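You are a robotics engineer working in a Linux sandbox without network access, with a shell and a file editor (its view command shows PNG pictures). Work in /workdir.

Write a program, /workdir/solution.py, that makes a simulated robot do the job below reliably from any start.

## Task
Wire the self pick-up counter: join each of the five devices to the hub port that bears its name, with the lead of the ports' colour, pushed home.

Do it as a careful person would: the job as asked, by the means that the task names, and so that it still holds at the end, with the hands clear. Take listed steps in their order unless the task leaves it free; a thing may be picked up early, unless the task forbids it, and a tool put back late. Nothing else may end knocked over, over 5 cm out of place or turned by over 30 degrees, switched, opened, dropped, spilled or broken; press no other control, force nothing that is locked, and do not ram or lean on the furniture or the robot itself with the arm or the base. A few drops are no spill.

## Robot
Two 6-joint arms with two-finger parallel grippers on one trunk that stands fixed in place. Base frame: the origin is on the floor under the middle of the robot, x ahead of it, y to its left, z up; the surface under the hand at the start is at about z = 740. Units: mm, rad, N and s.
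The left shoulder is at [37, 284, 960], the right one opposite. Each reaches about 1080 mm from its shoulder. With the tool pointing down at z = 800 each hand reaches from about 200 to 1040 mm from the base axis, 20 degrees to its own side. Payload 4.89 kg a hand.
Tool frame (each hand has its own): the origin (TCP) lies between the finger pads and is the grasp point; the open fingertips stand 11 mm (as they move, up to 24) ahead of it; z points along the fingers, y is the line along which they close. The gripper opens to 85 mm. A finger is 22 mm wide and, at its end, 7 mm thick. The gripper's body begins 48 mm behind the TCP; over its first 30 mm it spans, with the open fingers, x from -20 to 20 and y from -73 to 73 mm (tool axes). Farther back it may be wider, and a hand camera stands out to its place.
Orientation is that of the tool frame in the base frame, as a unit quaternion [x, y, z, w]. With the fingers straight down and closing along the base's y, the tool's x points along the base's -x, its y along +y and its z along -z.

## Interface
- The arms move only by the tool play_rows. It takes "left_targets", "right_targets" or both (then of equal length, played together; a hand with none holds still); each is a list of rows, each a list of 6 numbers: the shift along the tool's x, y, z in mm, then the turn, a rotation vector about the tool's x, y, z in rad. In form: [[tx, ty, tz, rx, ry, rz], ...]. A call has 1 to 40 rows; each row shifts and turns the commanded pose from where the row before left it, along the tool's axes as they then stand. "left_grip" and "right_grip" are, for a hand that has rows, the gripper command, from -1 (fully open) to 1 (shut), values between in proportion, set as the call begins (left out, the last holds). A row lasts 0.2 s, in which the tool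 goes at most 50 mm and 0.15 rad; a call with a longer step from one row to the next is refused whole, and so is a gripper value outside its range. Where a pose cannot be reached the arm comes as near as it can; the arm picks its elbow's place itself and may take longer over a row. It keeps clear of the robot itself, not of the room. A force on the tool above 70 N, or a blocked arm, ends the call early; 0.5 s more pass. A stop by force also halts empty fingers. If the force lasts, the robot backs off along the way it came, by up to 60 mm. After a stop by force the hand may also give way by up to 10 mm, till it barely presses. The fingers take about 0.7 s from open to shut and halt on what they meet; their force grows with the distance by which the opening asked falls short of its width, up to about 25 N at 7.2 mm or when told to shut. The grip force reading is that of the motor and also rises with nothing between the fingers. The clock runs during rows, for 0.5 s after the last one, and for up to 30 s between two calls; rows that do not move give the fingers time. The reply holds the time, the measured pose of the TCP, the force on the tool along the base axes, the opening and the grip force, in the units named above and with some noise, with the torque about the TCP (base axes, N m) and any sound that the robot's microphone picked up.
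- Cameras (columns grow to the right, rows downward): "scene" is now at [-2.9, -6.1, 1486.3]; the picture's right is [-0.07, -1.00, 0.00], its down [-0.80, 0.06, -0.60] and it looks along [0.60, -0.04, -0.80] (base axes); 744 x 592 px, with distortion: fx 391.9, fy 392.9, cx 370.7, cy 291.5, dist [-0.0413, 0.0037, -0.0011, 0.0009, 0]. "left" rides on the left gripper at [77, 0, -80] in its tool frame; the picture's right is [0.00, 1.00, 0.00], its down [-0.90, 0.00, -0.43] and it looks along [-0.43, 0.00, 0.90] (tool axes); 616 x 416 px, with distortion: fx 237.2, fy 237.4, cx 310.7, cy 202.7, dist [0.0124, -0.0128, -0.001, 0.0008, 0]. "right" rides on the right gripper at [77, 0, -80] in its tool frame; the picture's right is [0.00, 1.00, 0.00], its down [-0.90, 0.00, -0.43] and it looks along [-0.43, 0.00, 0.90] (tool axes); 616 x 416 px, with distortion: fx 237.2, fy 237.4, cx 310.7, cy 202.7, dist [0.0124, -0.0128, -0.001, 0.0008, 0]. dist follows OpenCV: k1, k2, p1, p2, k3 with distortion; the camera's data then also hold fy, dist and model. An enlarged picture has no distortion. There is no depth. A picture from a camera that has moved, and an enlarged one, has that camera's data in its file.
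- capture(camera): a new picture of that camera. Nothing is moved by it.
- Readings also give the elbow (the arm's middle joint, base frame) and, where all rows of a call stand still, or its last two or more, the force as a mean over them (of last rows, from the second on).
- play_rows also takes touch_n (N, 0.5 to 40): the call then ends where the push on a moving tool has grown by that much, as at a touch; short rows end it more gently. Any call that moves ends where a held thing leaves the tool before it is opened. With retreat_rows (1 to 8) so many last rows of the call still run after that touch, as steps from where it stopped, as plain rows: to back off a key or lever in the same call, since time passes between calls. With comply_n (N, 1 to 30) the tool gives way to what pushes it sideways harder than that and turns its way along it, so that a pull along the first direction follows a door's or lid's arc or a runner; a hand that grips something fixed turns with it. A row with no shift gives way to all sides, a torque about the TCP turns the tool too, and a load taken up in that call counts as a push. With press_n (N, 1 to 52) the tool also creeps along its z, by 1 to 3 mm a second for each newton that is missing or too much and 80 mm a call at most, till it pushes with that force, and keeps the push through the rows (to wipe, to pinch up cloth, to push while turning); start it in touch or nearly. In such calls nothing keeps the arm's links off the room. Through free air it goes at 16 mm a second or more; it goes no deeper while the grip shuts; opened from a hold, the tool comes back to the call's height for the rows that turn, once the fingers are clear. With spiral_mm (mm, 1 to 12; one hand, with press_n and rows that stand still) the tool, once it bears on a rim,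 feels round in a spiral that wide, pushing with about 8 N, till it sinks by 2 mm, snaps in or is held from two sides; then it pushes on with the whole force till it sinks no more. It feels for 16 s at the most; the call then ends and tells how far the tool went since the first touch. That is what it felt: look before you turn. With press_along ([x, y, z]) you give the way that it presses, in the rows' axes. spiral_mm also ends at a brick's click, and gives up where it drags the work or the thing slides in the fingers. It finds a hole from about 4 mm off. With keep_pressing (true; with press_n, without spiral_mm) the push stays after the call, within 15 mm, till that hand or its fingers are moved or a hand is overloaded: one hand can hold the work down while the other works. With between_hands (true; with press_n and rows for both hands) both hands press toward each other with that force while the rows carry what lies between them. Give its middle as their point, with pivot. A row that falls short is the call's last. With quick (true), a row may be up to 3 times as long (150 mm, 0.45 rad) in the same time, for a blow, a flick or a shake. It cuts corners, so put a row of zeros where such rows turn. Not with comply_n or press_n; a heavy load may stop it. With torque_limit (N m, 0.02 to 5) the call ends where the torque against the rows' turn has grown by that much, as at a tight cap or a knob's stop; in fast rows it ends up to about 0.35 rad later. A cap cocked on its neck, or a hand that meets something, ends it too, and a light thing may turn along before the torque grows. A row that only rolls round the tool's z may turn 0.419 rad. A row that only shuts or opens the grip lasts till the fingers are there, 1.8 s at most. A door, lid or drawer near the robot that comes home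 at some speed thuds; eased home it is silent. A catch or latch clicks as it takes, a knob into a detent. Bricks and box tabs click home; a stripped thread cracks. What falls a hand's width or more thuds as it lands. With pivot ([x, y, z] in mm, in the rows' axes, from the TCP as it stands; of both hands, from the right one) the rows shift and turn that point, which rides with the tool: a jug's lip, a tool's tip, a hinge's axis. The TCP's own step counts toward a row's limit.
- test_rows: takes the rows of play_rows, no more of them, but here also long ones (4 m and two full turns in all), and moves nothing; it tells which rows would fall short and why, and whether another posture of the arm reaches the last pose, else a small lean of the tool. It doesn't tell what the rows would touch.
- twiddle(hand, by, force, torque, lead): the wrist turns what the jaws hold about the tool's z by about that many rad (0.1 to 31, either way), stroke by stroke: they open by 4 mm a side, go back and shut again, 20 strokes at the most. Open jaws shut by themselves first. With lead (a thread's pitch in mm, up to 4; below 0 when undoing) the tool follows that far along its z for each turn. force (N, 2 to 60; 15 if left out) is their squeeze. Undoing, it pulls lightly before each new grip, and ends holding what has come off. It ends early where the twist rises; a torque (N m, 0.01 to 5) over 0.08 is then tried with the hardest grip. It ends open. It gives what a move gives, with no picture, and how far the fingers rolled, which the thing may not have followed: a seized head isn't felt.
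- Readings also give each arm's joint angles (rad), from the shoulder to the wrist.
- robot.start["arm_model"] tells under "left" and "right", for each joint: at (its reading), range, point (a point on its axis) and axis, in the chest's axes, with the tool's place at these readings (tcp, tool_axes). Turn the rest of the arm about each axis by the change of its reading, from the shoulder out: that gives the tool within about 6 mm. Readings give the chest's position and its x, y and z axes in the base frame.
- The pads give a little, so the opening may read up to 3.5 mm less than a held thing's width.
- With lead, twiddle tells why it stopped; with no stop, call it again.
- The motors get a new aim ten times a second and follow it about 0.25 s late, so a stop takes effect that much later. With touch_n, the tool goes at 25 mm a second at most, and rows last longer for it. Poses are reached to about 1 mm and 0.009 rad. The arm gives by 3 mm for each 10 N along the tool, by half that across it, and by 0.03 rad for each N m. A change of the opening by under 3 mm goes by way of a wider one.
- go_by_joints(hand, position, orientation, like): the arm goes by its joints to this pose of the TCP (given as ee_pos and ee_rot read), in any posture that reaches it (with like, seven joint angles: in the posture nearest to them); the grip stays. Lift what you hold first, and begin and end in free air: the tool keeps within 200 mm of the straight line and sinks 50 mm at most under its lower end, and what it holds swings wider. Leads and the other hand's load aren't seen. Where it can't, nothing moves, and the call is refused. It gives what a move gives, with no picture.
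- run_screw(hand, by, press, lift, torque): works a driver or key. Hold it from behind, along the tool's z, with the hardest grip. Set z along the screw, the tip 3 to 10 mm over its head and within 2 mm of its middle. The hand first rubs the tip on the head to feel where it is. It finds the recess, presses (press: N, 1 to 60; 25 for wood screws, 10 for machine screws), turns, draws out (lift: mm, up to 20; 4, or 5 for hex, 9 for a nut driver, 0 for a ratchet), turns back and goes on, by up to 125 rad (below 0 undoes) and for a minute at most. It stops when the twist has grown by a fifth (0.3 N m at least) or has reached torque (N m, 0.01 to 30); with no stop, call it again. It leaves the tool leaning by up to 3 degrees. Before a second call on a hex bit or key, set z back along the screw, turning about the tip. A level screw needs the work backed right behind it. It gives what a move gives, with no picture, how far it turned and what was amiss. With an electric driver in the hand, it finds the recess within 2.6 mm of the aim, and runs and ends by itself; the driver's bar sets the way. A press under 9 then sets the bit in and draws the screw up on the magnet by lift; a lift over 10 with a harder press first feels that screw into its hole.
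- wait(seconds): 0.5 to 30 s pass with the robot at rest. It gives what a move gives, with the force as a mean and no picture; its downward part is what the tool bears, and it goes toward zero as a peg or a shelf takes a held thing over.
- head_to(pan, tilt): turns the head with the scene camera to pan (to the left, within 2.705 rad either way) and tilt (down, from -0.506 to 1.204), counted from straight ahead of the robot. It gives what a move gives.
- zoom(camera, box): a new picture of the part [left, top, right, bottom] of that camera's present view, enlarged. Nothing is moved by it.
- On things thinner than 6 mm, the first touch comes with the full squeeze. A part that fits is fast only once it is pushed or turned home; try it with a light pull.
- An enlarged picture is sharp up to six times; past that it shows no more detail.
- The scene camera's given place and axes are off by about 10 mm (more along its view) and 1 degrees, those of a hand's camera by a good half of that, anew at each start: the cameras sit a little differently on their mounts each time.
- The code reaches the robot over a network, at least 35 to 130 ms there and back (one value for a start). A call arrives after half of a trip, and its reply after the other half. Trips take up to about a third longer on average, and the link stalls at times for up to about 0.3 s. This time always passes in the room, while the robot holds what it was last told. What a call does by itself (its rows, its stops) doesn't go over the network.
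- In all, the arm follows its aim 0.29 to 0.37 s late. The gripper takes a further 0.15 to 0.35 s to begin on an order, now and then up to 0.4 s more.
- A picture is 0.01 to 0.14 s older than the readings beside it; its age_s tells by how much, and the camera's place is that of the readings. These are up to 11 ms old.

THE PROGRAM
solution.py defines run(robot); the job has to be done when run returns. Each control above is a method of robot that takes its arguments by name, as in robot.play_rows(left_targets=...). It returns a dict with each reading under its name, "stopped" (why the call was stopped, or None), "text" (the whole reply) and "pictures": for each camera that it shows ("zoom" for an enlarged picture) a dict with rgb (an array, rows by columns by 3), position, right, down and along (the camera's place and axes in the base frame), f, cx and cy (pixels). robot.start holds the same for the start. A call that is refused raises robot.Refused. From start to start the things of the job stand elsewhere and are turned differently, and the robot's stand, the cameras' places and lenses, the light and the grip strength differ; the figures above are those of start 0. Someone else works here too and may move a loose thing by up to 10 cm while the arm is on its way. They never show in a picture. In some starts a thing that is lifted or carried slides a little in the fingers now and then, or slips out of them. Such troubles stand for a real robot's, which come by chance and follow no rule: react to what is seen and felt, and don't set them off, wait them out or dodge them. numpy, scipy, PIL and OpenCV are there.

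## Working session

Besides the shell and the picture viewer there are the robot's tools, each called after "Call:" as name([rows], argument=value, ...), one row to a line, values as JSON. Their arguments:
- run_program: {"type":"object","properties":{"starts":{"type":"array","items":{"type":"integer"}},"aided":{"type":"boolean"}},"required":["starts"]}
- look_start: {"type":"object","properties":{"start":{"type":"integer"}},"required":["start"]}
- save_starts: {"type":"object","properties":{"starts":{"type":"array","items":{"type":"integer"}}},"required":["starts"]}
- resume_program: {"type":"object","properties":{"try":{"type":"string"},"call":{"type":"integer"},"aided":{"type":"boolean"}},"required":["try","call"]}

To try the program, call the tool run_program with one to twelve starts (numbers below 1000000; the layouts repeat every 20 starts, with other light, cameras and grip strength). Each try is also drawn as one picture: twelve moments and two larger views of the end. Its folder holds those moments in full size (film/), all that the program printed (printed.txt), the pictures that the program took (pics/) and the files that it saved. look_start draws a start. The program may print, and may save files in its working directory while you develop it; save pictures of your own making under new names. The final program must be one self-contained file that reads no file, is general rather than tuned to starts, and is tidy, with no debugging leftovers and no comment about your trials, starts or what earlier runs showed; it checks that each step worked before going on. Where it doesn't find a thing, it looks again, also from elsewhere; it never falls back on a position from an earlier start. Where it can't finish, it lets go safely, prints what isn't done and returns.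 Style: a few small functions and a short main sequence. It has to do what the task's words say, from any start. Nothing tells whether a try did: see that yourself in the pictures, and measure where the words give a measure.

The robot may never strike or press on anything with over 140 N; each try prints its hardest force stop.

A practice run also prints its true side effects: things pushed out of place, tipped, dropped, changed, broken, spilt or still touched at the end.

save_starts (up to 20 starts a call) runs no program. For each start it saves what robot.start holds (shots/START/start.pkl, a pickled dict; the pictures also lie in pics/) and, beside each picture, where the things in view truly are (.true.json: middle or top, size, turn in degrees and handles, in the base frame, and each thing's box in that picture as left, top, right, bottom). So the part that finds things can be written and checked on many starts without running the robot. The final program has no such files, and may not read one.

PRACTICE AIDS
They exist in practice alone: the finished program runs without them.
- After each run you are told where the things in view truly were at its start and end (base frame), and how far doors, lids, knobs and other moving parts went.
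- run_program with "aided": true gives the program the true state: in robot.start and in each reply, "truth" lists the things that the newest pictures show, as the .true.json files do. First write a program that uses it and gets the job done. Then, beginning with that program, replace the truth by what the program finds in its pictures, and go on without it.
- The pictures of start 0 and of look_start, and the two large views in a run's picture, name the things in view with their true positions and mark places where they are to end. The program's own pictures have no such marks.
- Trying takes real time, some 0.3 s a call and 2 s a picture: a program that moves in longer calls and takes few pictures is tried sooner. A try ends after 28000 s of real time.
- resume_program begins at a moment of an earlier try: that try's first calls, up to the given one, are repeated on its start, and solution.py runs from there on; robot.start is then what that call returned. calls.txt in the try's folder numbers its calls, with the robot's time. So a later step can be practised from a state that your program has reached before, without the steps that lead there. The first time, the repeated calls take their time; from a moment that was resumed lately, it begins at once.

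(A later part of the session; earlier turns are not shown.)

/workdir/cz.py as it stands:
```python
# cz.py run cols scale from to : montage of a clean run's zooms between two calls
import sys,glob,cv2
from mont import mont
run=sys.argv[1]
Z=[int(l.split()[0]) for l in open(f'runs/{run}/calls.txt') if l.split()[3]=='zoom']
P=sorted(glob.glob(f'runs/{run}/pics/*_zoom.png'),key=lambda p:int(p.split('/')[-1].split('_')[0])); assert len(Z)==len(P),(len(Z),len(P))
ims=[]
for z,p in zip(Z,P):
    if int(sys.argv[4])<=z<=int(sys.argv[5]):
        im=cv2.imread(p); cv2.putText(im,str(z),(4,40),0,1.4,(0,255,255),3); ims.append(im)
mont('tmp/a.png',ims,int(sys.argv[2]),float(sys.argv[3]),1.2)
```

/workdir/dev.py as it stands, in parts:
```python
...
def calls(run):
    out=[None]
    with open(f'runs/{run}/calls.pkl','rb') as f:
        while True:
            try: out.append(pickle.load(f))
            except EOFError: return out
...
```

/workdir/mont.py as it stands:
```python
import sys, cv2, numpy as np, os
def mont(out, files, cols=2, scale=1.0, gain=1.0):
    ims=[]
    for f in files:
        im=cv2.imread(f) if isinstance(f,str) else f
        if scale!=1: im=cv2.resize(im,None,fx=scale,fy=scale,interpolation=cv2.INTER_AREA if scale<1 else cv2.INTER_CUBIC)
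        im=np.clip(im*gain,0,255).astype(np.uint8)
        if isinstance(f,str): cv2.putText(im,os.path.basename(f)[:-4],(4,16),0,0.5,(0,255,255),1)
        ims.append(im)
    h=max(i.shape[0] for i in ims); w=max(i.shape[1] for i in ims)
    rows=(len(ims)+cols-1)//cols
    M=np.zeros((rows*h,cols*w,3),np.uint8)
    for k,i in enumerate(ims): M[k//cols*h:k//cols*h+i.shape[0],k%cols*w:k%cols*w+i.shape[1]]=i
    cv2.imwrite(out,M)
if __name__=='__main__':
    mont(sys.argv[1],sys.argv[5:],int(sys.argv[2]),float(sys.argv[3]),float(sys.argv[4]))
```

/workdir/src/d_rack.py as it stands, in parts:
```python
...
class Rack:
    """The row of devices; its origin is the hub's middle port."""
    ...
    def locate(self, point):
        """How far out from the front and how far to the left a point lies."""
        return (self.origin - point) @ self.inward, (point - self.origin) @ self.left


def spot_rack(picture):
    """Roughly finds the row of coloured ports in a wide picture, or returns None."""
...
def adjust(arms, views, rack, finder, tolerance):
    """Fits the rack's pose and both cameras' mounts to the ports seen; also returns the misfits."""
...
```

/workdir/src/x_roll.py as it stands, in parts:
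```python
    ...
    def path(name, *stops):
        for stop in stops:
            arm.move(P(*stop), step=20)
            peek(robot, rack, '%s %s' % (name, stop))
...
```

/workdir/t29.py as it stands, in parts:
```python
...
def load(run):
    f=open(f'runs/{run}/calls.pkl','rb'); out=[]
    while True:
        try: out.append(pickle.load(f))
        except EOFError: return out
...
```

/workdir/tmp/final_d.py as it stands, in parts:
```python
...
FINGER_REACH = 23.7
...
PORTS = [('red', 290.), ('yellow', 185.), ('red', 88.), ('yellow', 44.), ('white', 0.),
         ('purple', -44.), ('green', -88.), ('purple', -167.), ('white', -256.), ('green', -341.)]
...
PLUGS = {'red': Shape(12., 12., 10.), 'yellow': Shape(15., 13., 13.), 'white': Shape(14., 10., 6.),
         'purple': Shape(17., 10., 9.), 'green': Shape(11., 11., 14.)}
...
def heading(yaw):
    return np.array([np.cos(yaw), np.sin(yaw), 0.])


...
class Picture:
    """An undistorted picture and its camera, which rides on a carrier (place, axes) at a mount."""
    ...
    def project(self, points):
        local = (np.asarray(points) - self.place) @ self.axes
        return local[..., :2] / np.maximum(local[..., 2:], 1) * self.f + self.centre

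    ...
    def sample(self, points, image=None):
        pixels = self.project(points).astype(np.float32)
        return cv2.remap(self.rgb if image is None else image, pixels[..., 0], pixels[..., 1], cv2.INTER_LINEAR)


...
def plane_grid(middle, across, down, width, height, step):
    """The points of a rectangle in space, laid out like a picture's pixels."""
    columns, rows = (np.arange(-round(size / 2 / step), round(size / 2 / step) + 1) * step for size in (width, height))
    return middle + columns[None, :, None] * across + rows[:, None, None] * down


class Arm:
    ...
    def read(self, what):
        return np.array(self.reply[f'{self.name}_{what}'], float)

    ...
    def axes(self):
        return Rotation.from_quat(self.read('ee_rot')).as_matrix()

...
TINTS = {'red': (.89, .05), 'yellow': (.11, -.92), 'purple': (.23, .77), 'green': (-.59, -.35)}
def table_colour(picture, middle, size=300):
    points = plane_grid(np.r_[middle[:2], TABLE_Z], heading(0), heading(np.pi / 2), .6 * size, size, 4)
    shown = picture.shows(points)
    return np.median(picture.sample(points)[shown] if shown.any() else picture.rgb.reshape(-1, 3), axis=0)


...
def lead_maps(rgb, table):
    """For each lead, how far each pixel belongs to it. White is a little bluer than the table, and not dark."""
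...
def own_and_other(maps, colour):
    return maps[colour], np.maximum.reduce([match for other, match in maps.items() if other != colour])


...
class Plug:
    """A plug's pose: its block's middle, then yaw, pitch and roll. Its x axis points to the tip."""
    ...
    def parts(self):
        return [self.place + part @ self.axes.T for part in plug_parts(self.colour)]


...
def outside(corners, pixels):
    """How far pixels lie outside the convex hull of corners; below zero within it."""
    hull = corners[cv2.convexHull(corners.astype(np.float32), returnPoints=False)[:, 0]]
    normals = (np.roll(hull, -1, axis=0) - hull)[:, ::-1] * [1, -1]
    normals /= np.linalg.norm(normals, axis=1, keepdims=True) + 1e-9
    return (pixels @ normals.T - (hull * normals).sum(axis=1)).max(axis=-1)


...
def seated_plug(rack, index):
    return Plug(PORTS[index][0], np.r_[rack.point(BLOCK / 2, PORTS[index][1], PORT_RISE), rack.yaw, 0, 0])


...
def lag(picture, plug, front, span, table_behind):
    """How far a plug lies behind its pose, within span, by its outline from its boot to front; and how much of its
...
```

View /workdir/tmp/b.png

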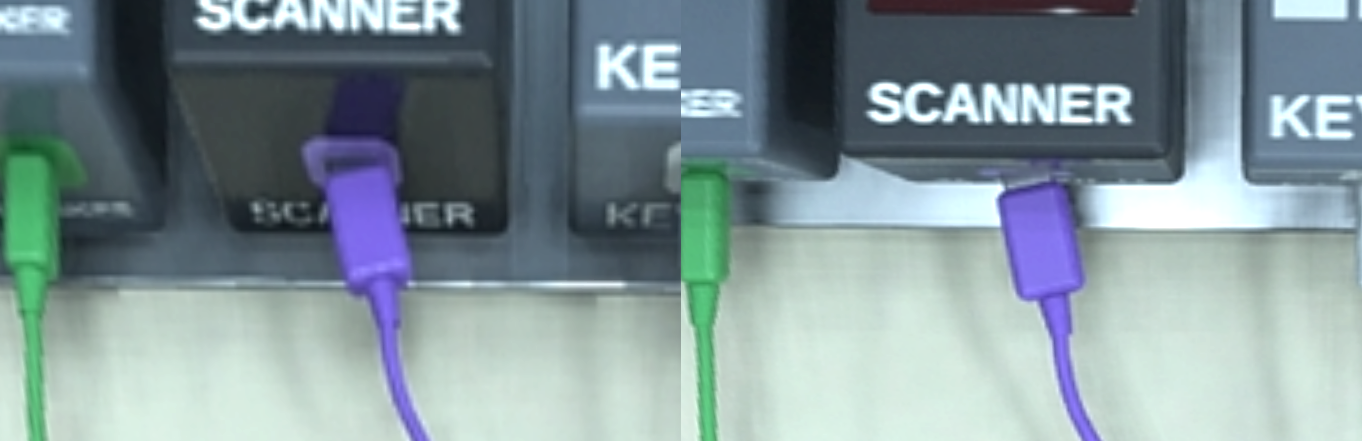

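View /workdir/tmp/a.png

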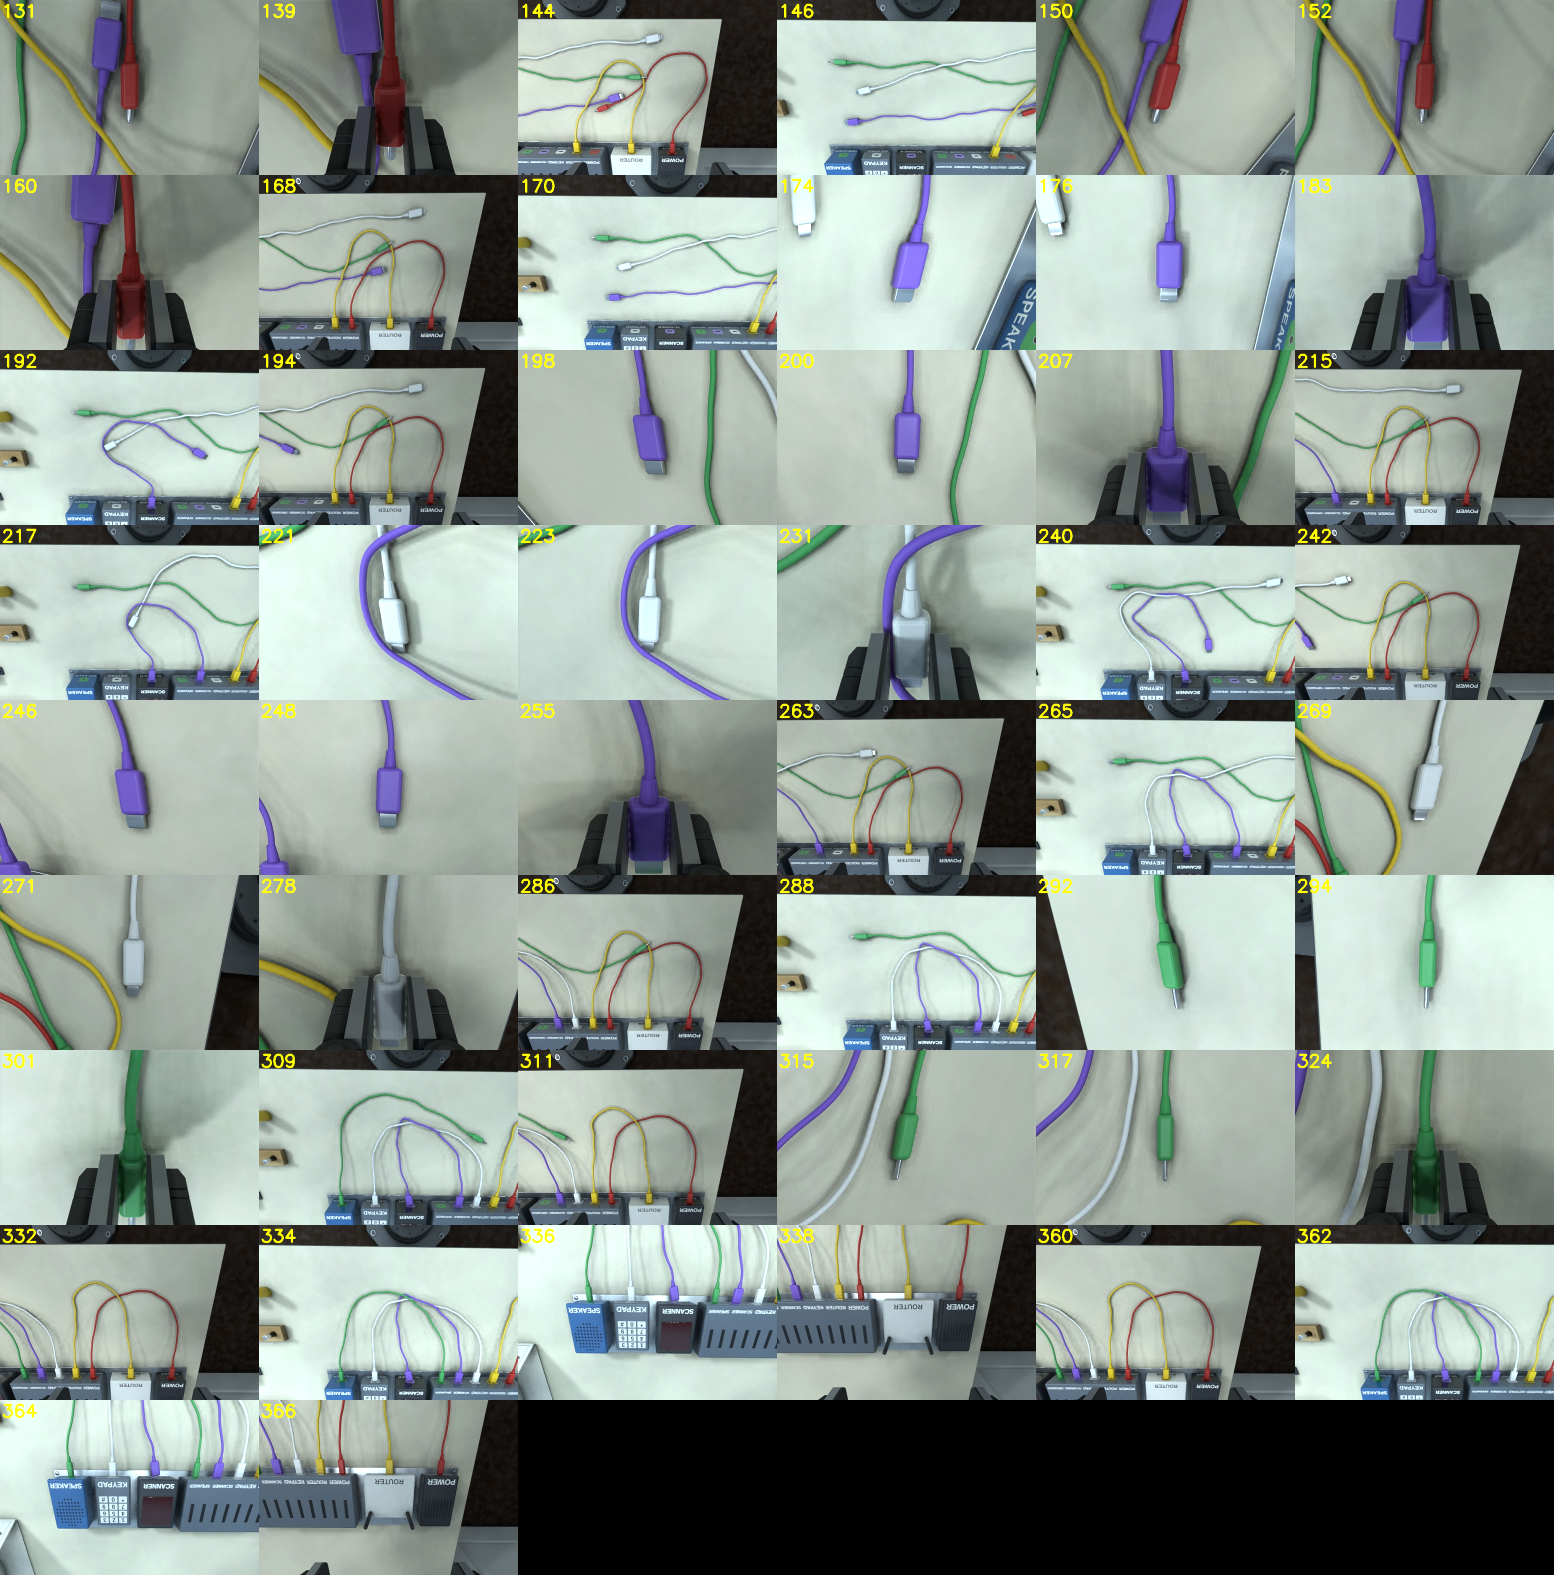

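```bash
cd /workdir && cat > t32.py <<'E'
import glob, json, sys, os, pickle
from mont import mont
exec(''.join(open(f'/workdir/src/{n}.py').read() for n in 'a_head b_arm c_colour d_rack e_plug f_hand g_main'.split()))
np.set_printoptions(suppress=True,linewidth=200)
class A:
    def __init__(s): s.mount=s.given_mount=np.zeros(6)
def zooms(run):
    L=[l.split() for l in open(f'runs/{run}/calls.txt')]
    Z=[int(l[0]) for l in L if l[3]=='zoom']
    return list(zip(Z,sorted(glob.glob(f'runs/{run}/pics/*_zoom.json'),key=lambda p:int(p.split('/')[-1].split('_')[0]))))
def data(j):
    d=json.load(open(j)); d['rgb']=cv2.imread(j[:-4]+'png')[...,::-1]; return d
def pic(d,mount):
    R=Rotation.from_matrix(np.column_stack([d['right'],d['down'],d['along']])).as_matrix()
    return Picture(d,(np.array(d['position']),R),mount)
def calib(run):
    f=f'tmp/cal_{run}.pkl'
    if not os.path.exists(f):
        Z=zooms(run); rack=spot_rack(pic(data(Z[0][1]),np.zeros(6))); arms=[A(),A()]
        views=[(arms[i//5],pic(data(Z[1+i][1]),np.zeros(6))) for i in range(10)]
        for finder, tolerance in ((port_by_colour, 3), (port_by_colour, 3), (port_by_edges, 1), (port_by_edges, .5)):
            rack,m=adjust(arms,views,rack,finder,tolerance)
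        pickle.dump((rack.pose,[a.mount for a in arms]),open(f,'wb'))
    p,m=pickle.load(open(f,'rb')); return Rack(p),m
def checks(run):
    rack,m=calib(run); out=[]
    Z=[(z,j) for z,j in zooms(run)[11:] if (lambda p: p[2]>1100 and rack.locate(np.array(p))[0]<60)(json.load(open(j))['position'])]
    for a,b in zip(Z[::2],Z[1::2]):
        r,l=sorted((data(a[1]),data(b[1])),key=lambda d:d['position'][1]); out.append((a[0],pic(l,m[0]),pic(r,m[1])))
    return rack,out
def one(run):
    rack,C=checks(run)
    return [(run,z,np.round([lag(l if PORTS[i][1]>-20 else r,seated_plug(rack,i),0,(-4,12),90)[0] for i in range(10)],1)) for z,l,r in C]
RUNS=[d.split('/')[1] for p in ('054','057','060','061') for d in sorted(glob.glob(f'runs/{p}*'))]
if __name__=='__main__':
    import multiprocessing as mp
    for r in mp.Pool(2).map(one,RUNS):
        for x in r: print(*x)
E
time OMP_NUM_THREADS=1 python t32.py; python cz.py 061_start278 5 0.5 50 160; sed -n 58,132p runs/061_start278/calls.txt | awk '{printf "%s:%s%s ",$1,$2,substr($4,1,1)}'
```

```text
054_start230 501 [0.8 0.4 0.  0.  0.  0.8 0.4 0.4 0.4 0.4]
054_start231 290 [ 0.   0.8  0.8  1.2  0.8  0.  -0.4  0.4  0.  -0.8]
054_start232 287 [ 0.8  0.8  0.4  0.8  0.4  0.  -0.4  0.   0.   0. ]
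054_start232 305 [ 0.8  0.8  0.4  0.8  0.4  0.  -0.4 -0.4  0.  -0.4]
054_start233 269 [-0.4 -0.4 -0.4 -0.4 -0.4  0.   0.   0.4  0.4  0. ]
054_start234 281 [ 0.4  0.8  0.   1.2  0.   0.  -0.4  0.  -0.4 -0.8]
054_start234 299 [ 0.   0.  -0.8 -0.8 -1.2  0.  -0.8 -0.4 -0.4 -0.8]
054_start235 267 [-0.4 -0.4 -0.8 -0.4  0.   1.2  1.2  0.8  0.4  0. ]
054_start236 319 [-0.4  0.   0.   0.4  0.4  0.4  0.   0.4  0.  -0.4]
054_start237 267 [ 0.   0.  -0.4 -0.4  0.  -0.4  0.  -0.4 -0.8 -0.8]
054_start238 288 [-0.4 -0.4 -0.8 -0.8 -0.8  0.   0.   0.   0.   0. ]
054_start239 266 [ 0.   0.  -0.4 -0.4 -0.4  0.4  0.4  0.8  0.4  0.4]
057_start250 315 [-1.2 -0.8 -0.8 -0.4 -0.4  1.2  0.4  0.4  0.  -0.8]
057_start251 335 [-0.4  0.  -0.4 -0.4  0.  -0.4 -0.8  0.  -0.4 -0.8]
057_start252 267 [-0.4  0.  -0.4 -0.4  0.   1.2  0.8  0.8  0.8  0. ]
057_start253 309 [-0.8 -0.4 -0.8 -0.8 -0.8  0.8  0.8  0.8  0.8  0.8]
057_start254 282 [-0.8 -0.8  0.   0.  -1.2  0.4  0.   0.4  0.   0.4]
057_start255 269 [ 0.   0.4  0.   0.8  0.4  0.  -0.4  0.   0.  -0.4]
057_start256 1028 [ 0.8  0.8  0.   0.  -0.4  0.8  0.4  0.4  0.   0. ]
057_start257 274 [-1.6 -1.6 -1.6 -1.2 -0.8 -0.4 -0.8 -0.8 -0.8 -1.6]
057_start258 310 [ 0.4  0.8  0.4  0.4  0.8  0.4 -0.4  0.   0.  -0.8]
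057_start259 286 [ 0.   0.4 -0.4  0.   0.   0.  -0.4 -0.4 -1.2 -1.6]
060_start260 286 [-0.8 -0.4 -0.8 -0.4 -0.8 -0.8 -1.2 -0.8 -1.2 -1.2]
060_start261 312 [-0.4  0.  -0.4 -0.4  0.  -0.4 -0.8 -0.4 -0.8 -0.4]
060_start262 346 [ 0.   0.  -0.4  0.  -0.4  0.4  0.8  0.4  0.4  0. ]
060_start263 299 [-1.2  0.4 -0.8 -0.4 -0.4  0.8  0.4  0.4  0.8  0. ]
060_start263 317 [-1.2 -0.4 -0.8 -0.4 -0.4  0.8  0.4  0.4  0.4  0. ]
060_start264 270 [ 0.   0.  -0.4 -0.4 -0.8 -0.4 -0.4 -0.4 -0.4 -0.8]
060_start265 307 [ 0.8  0.8  0.   0.4 -0.4  0.  -0.4  0.  -0.4  0. ]
060_start266 266 [ 0.   0.   0.   0.  -0.4  0.4  0.   0.   0.  -0.4]
060_start267 266 [-0.4 -0.4 -0.8 -0.4 -0.4  1.6  1.2  1.2  1.2  0.8]
060_start268 308 [ 0.   0.  -0.4 -0.4  0.4 -0.4 -0.8 -0.8 -0.4 -0.8]
060_start269 266 [ 0.4  1.2  0.8  0.8  1.6 -0.4 -0.8 -0.8 -0.4 -1.2]
060_start270 310 [ 1.2  1.2  0.4  0.4  0.4 -1.2 -1.2 -0.8 -1.2 -1.2]
060_start276 318 [-1.2 -1.2 -1.6 -1.2 -1.6 -0.8 -1.2 -0.4 -0.8 -0.8]
061_start271 299 [-0.8 -0.4 -0.8 -0.4 -0.8  0.4  0.4  0.4 -0.4 -0.4]
061_start272 266 [-0.4 -0.4 -0.4 -0.4  0.   1.2  0.8  0.   0.  -1.2]
061_start273 287 [-0.4 -0.4 -0.8 -0.4 -0.8 -0.4 -0.4 -0.4  0.  -0.4]
061_start274 336 [ 0.  -0.4 -0.8  0.  -0.8 -0.8 -1.2 -0.4  0.  -1.2]
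061_start274 364 [ 0.   0.  -0.8  0.4 -0.4 -0.8 -0.8 -0.4 -0.8 -1.2]
061_start275 267 [-0.4  0.  -0.4  0.   0.4  0.4  0.   0.   0.  -0.4]
061_start277 267 [-0.4 -0.4 -0.8 -0.4 -0.8  0.   0.   0.   0.  -0.4]
061_start278 346 [-1.2 -0.8 -0.8 -0.8 -0.4  0.4  0.   0.   0.  -0.4]
061_start279 288 [-0.4  0.  -0.4 -0.4  0.   0.  -0.4 -0.4 -0.8 -0.8]
061_start282 265 [-0.4 -0.4 -0.8 -0.8 -0.4  1.2  0.4  0.8  0.8  0. ]
061_start283 295 [-1.6 -1.2 -1.6 -0.4 -1.6 -1.2 -1.6 -1.2 -1.6 -1.2]
061_start293 317 [-0.8 -0.8 -0.8 -0.8 -0.4 -0.4 -0.4 -0.4  0.  -0.8]
061_start296 335 [-0.8 -0.4 -0.4  0.4  0.8  0.4  0.   0.   0.4  0. ]
58:131.8p 59:131.8z 60:132.2t 61:134.5p 62:136.8p 63:138.5p 64:141.4p 65:143.1p 66:144.7p 67:145.8p 68:147.4p 69:149.1p 70:152.6p 71:152.7z 72:156.6p 73:156.7z 74:160.8p 75:160.9t 76:163.6p 77:163.7z 78:165.4p 79:165.5z 80:165.9t 81:168.2p 82:170.5p 83:172.2p 84:175.3p 85:177.0p 86:178.3p 87:179.4p 88:181.2p 89:183.1p 90:186.2p 91:186.3z 92:189.8p 93:190.0z 94:193.7p 95:193.8t 96:196.2p 97:196.2z 98:198.0p 99:198.2z 100:198.6t 101:200.9p 102:203.2p 103:204.9p 104:208.6p 105:209.9p 106:211.2p 107:212.3p 108:214.2p 109:216.1p 110:219.2p 111:219.3z 112:223.1p 113:223.1z 114:227.0p 115:227.1t 116:229.0p 117:231.3p 118:233.0p 119:234.3p 120:235.4p 121:238.2p 122:270.4p 123:301.6p 124:322.3p 125:324.1p 126:325.6p 127:330.8p 128:332.1p 129:333.6p 130:336.5p 131:336.6z 132:340.3p 
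real	0m43.148s
user	1m5.090s
sys	0m3.248s
```

View /workdir/tmp/a.png

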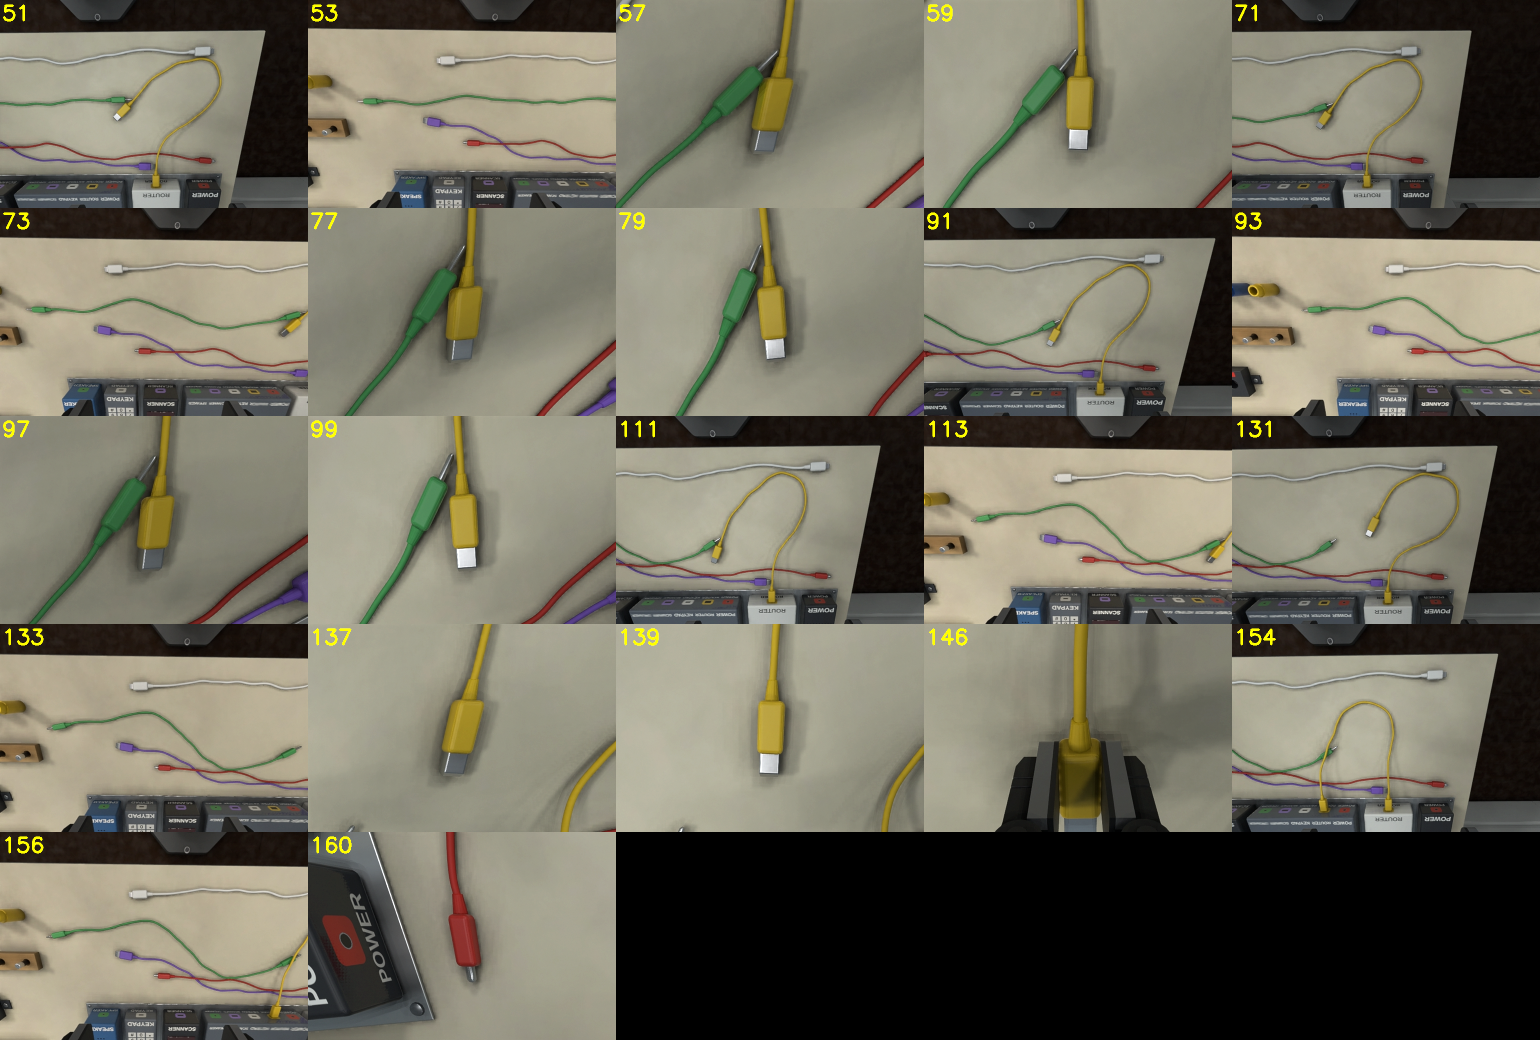

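```bash
cd /workdir && cat > t33.py <<'E'
from t32 import *
def lag2(picture, plug, front, span, table_behind, wide=8):
    step, ahead, side = .4, plug.axes[:, 0], heading(plug.yaw + np.pi / 2)
    middle, width, length = plug.place + (front - 28) / 2 * ahead, plug.shape.width + 2, front + 28
    pixels = picture.project(plane_grid(middle, side, -ahead, width, length, step))
    distances = [outside(picture.project(part), pixels) for part in plug.parts()]
    searched = plane_grid(middle - np.mean(span) * ahead, side, -ahead, width + wide, length + np.ptp(span), step)
    rgb, table = picture.sample(searched), table_colour(picture, plug.place - table_behind * ahead, 2 * table_behind)
    maps=lead_maps(rgb, table)
    own, other = own_and_other(maps, plug.colour)
    unsure = np.maximum(other, np.clip(3.5 - 5 * rgb.max(axis=-1) / table.max(), 0, 1))
    outline, block = np.float32(np.min(distances, axis=0) < 0), np.float32(distances[0] < distances[0].min() / 3)
    misfit = cv2.matchTemplate(np.maximum(own, unsure / 2), outline, cv2.TM_SQDIFF)
    best = np.unravel_index(misfit.argmin(), misfit.shape)
    full=np.float32(distances[0]<0); tinted=np.max([maps[c] for c in TINTS if c!=plug.colour],axis=0)
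    m=lambda a,b: float(cv2.matchTemplate(a, b / b.sum(), cv2.TM_CCORR)[best])
    return span[0] + step * best[0], step*best[1]-wide/2, m(other,block), m(other,full), m(tinted,full), m(own,outline)
def ends(run):
    rack,C=checks(run); out=[]
    for z,l,r in C:
        v=np.array([lag2(l if PORTS[i][1]>-20 else r,seated_plug(rack,i),0,(-4,12),90)[:2] for i in range(10)])
        v[:5]-=np.median(v[:5],axis=0); v[5:]-=np.median(v[5:],axis=0); out.append((run,z,v))
    return out
def grips(run):
    rack,m=calib(run); out=[]
    for z,j in zooms(run)[11:]:
        d=json.load(open(j))
        if d['position'][2]>900: continue
        d=data(j); best=None
        for mount in m:
            p=pic(d,mount); cam=np.array([[0,1,0],[-.9,0,-.43],[-.43,0,.9]]).T; cam/=np.linalg.norm(cam,axis=0)
            R=p.carrier[1]@cam.T; tcp=p.carrier[0]-R@[77,0,-80]; yaw=np.arctan2(-R[1,0],-R[0,0])
            for c in PLUGS:
                r=lag2(p,Plug(c,np.r_[tcp+R@[-3,0,FINGER_REACH-PLUGS[c].height/2+3],yaw,0,0]),22,(-22,16),45)
                if best is None or r[-1]>best[1][-1]: best=(c,r)
        out.append((run,z,j,*best))
    return out
if __name__=='__main__':
    import multiprocessing as mp
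    P=mp.Pool(2); E=sum(P.map(ends,RUNS),[])
    V=np.array([e[2] for e in E]); print('lag',np.sort(V[...,0].ravel())[-8:].round(1),'side',np.sort(np.abs(V[...,1]).ravel())[-8:].round(1),'norm',np.sort(np.linalg.norm(V,axis=2).ravel())[-8:].round(1))
    for run,z,v in E:
        if np.linalg.norm(v,axis=1).max()>1.5: print(run,z,v.T.round(1).tolist())
    G=sum(P.map(grips,RUNS[10:]),[]); pickle.dump(G,open('tmp/grips.pkl','wb')); print(len(G))
    G.sort(key=lambda g:-g[4][3]); ims=[]
    for g in G[:24]:
        im=cv2.imread(g[2]); cv2.putText(im,'%s %d %s'%(g[0][-3:],g[1],g[3]),(4,40),0,1.3,(0,255,255),3); cv2.putText(im,'%.2f %.2f %.2f'%g[4][2:5],(4,85),0,1.3,(0,255,255),3); ims.append(im)
    mont('tmp/a.png',ims,6,.42,1.2)
E
time OMP_NUM_THREADS=1 python t33.py
```

```text
lag [0.8 0.8 0.8 0.8 0.8 1.2 1.2 1.2] side [1.2 1.6 1.6 1.6 2.  2.  4.  4.4] norm [1.3 1.6 1.8 1.8 2.  2.2 4.  4.4]
054_start234 281 [[0.0, 0.4, -0.4, 0.8, -0.4, 0.4, 0.0, 0.4, 0.0, -0.4], [0.0, 0.0, -0.4, 2.0, -0.8, 0.0, 0.0, 0.0, 0.0, 0.0]]
057_start254 282 [[0.0, 0.0, 0.8, 0.8, -0.4, 0.0, -0.4, 0.0, -0.4, 0.0], [0.0, 0.0, 0.0, 1.6, -0.8, 0.4, 0.0, 0.4, 0.0, 0.0]]
060_start263 299 [[-0.8, 0.8, -0.4, 0.0, 0.0, 0.4, 0.0, 0.0, 0.4, -0.4], [0.0, -1.6, 0.4, 0.0, 0.0, 0.0, 0.0, 0.0, 0.0, -0.4]]
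061_start274 336 [[0.4, 0.0, -0.4, 0.4, -0.4, 0.0, -0.4, 0.4, 0.8, -0.4], [0.0, 0.4, 0.0, 2.0, -0.4, 0.0, 0.4, -4.0, -0.4, 0.8]]
061_start274 364 [[0.0, 0.0, -0.8, 0.4, -0.4, 0.0, 0.0, 0.4, 0.0, -0.4], [0.0, 0.0, -0.4, 1.6, -0.4, 0.0, 0.0, -4.4, 0.8, 0.4]]
355Traceback (most recent call last):
  File "/workdir/t33.py", line 48, in <module>
    mont('tmp/a.png',ims,6,.42,1.2)
    ~~~~^^^^^^^^^^^^^^^^^^^^^^^^^^^
  File "/workdir/mont.py", line 6, in mont
    if scale!=1: im=cv2.resize(im,None,fx=scale,fy=scale,interpolation=cv2.INTER_AREA if scale<1 else cv2.INTER_CUBIC)
                    ~~~~~~~~~~^^^^^^^^^^^^^^^^^^^^^^^^^^^^^^^^^^^^^^^^^^^^^^^^^^^^^^^^^^^^^^^^^^^^^^^^^^^^^^^^^^^^^^^^
cv2.error: OpenCV(4.12.0) /io/opencv/modules/imgproc/src/resize.cpp:4208: error: (-215:Assertion failed) !ssize.empty() in function 'resize'


real	0m32.338s
user	0m49.180s
sys	0m1.247s
```

View /workdir/tmp/a.png

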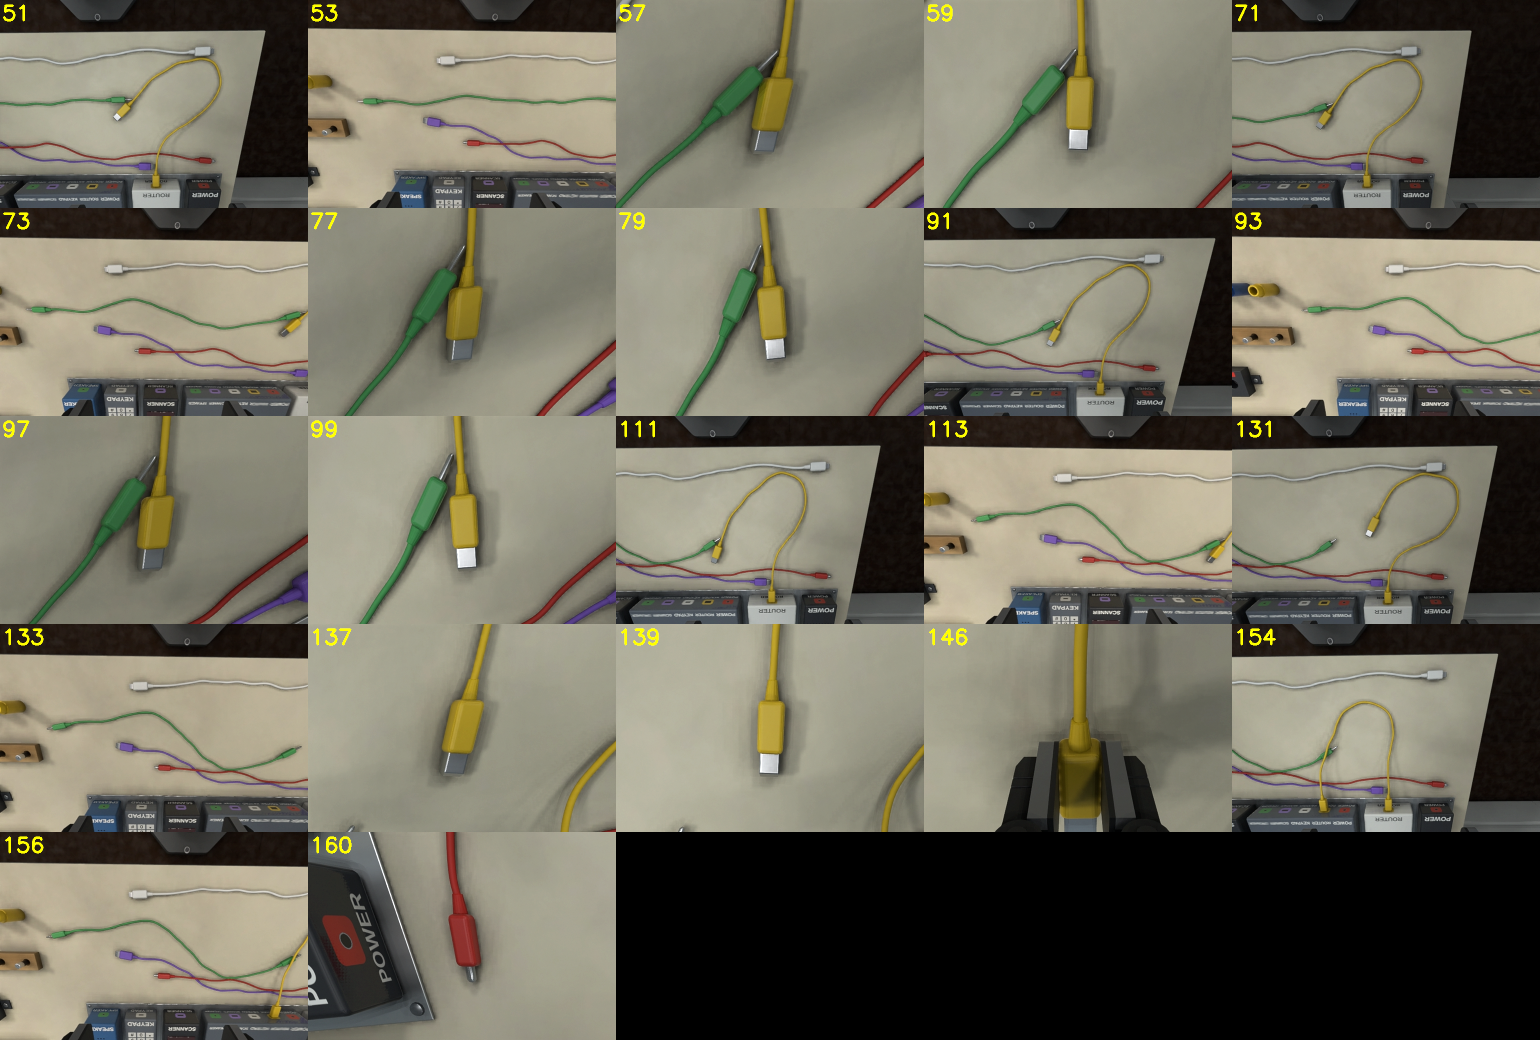

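```bash
cd /workdir && rm tmp/a.png; cat > t34.py <<'E'
import pickle,cv2,numpy as np
from mont import mont
G=pickle.load(open('tmp/grips.pkl','rb'))
for k in (2,3,4): print(k,np.percentile([g[4][k] for g in G],[50,90,97,99,100]).round(3))
S=sorted(G,key=lambda g:-g[4][3])[:12]+sorted(G,key=lambda g:-g[4][4])[:12]; ims=[]
for g in S:
    im=cv2.imread(g[2][:-4]+'png'); cv2.putText(im,'%s %d %s'%(g[0][-3:],g[1],g[3]),(4,40),0,1.3,(0,0,255),3); cv2.putText(im,'%.2f %.2f %.2f'%g[4][2:5],(4,85),0,1.3,(0,0,255),3); ims.append(im)
mont('tmp/a.png',ims,6,.44,1.2)
E
python t34.py
```

```text
2 [0.    0.    0.    0.    0.283]
3 [0.    0.002 0.012 0.035 0.196]
4 [0.    0.    0.004 0.011 0.196]
```

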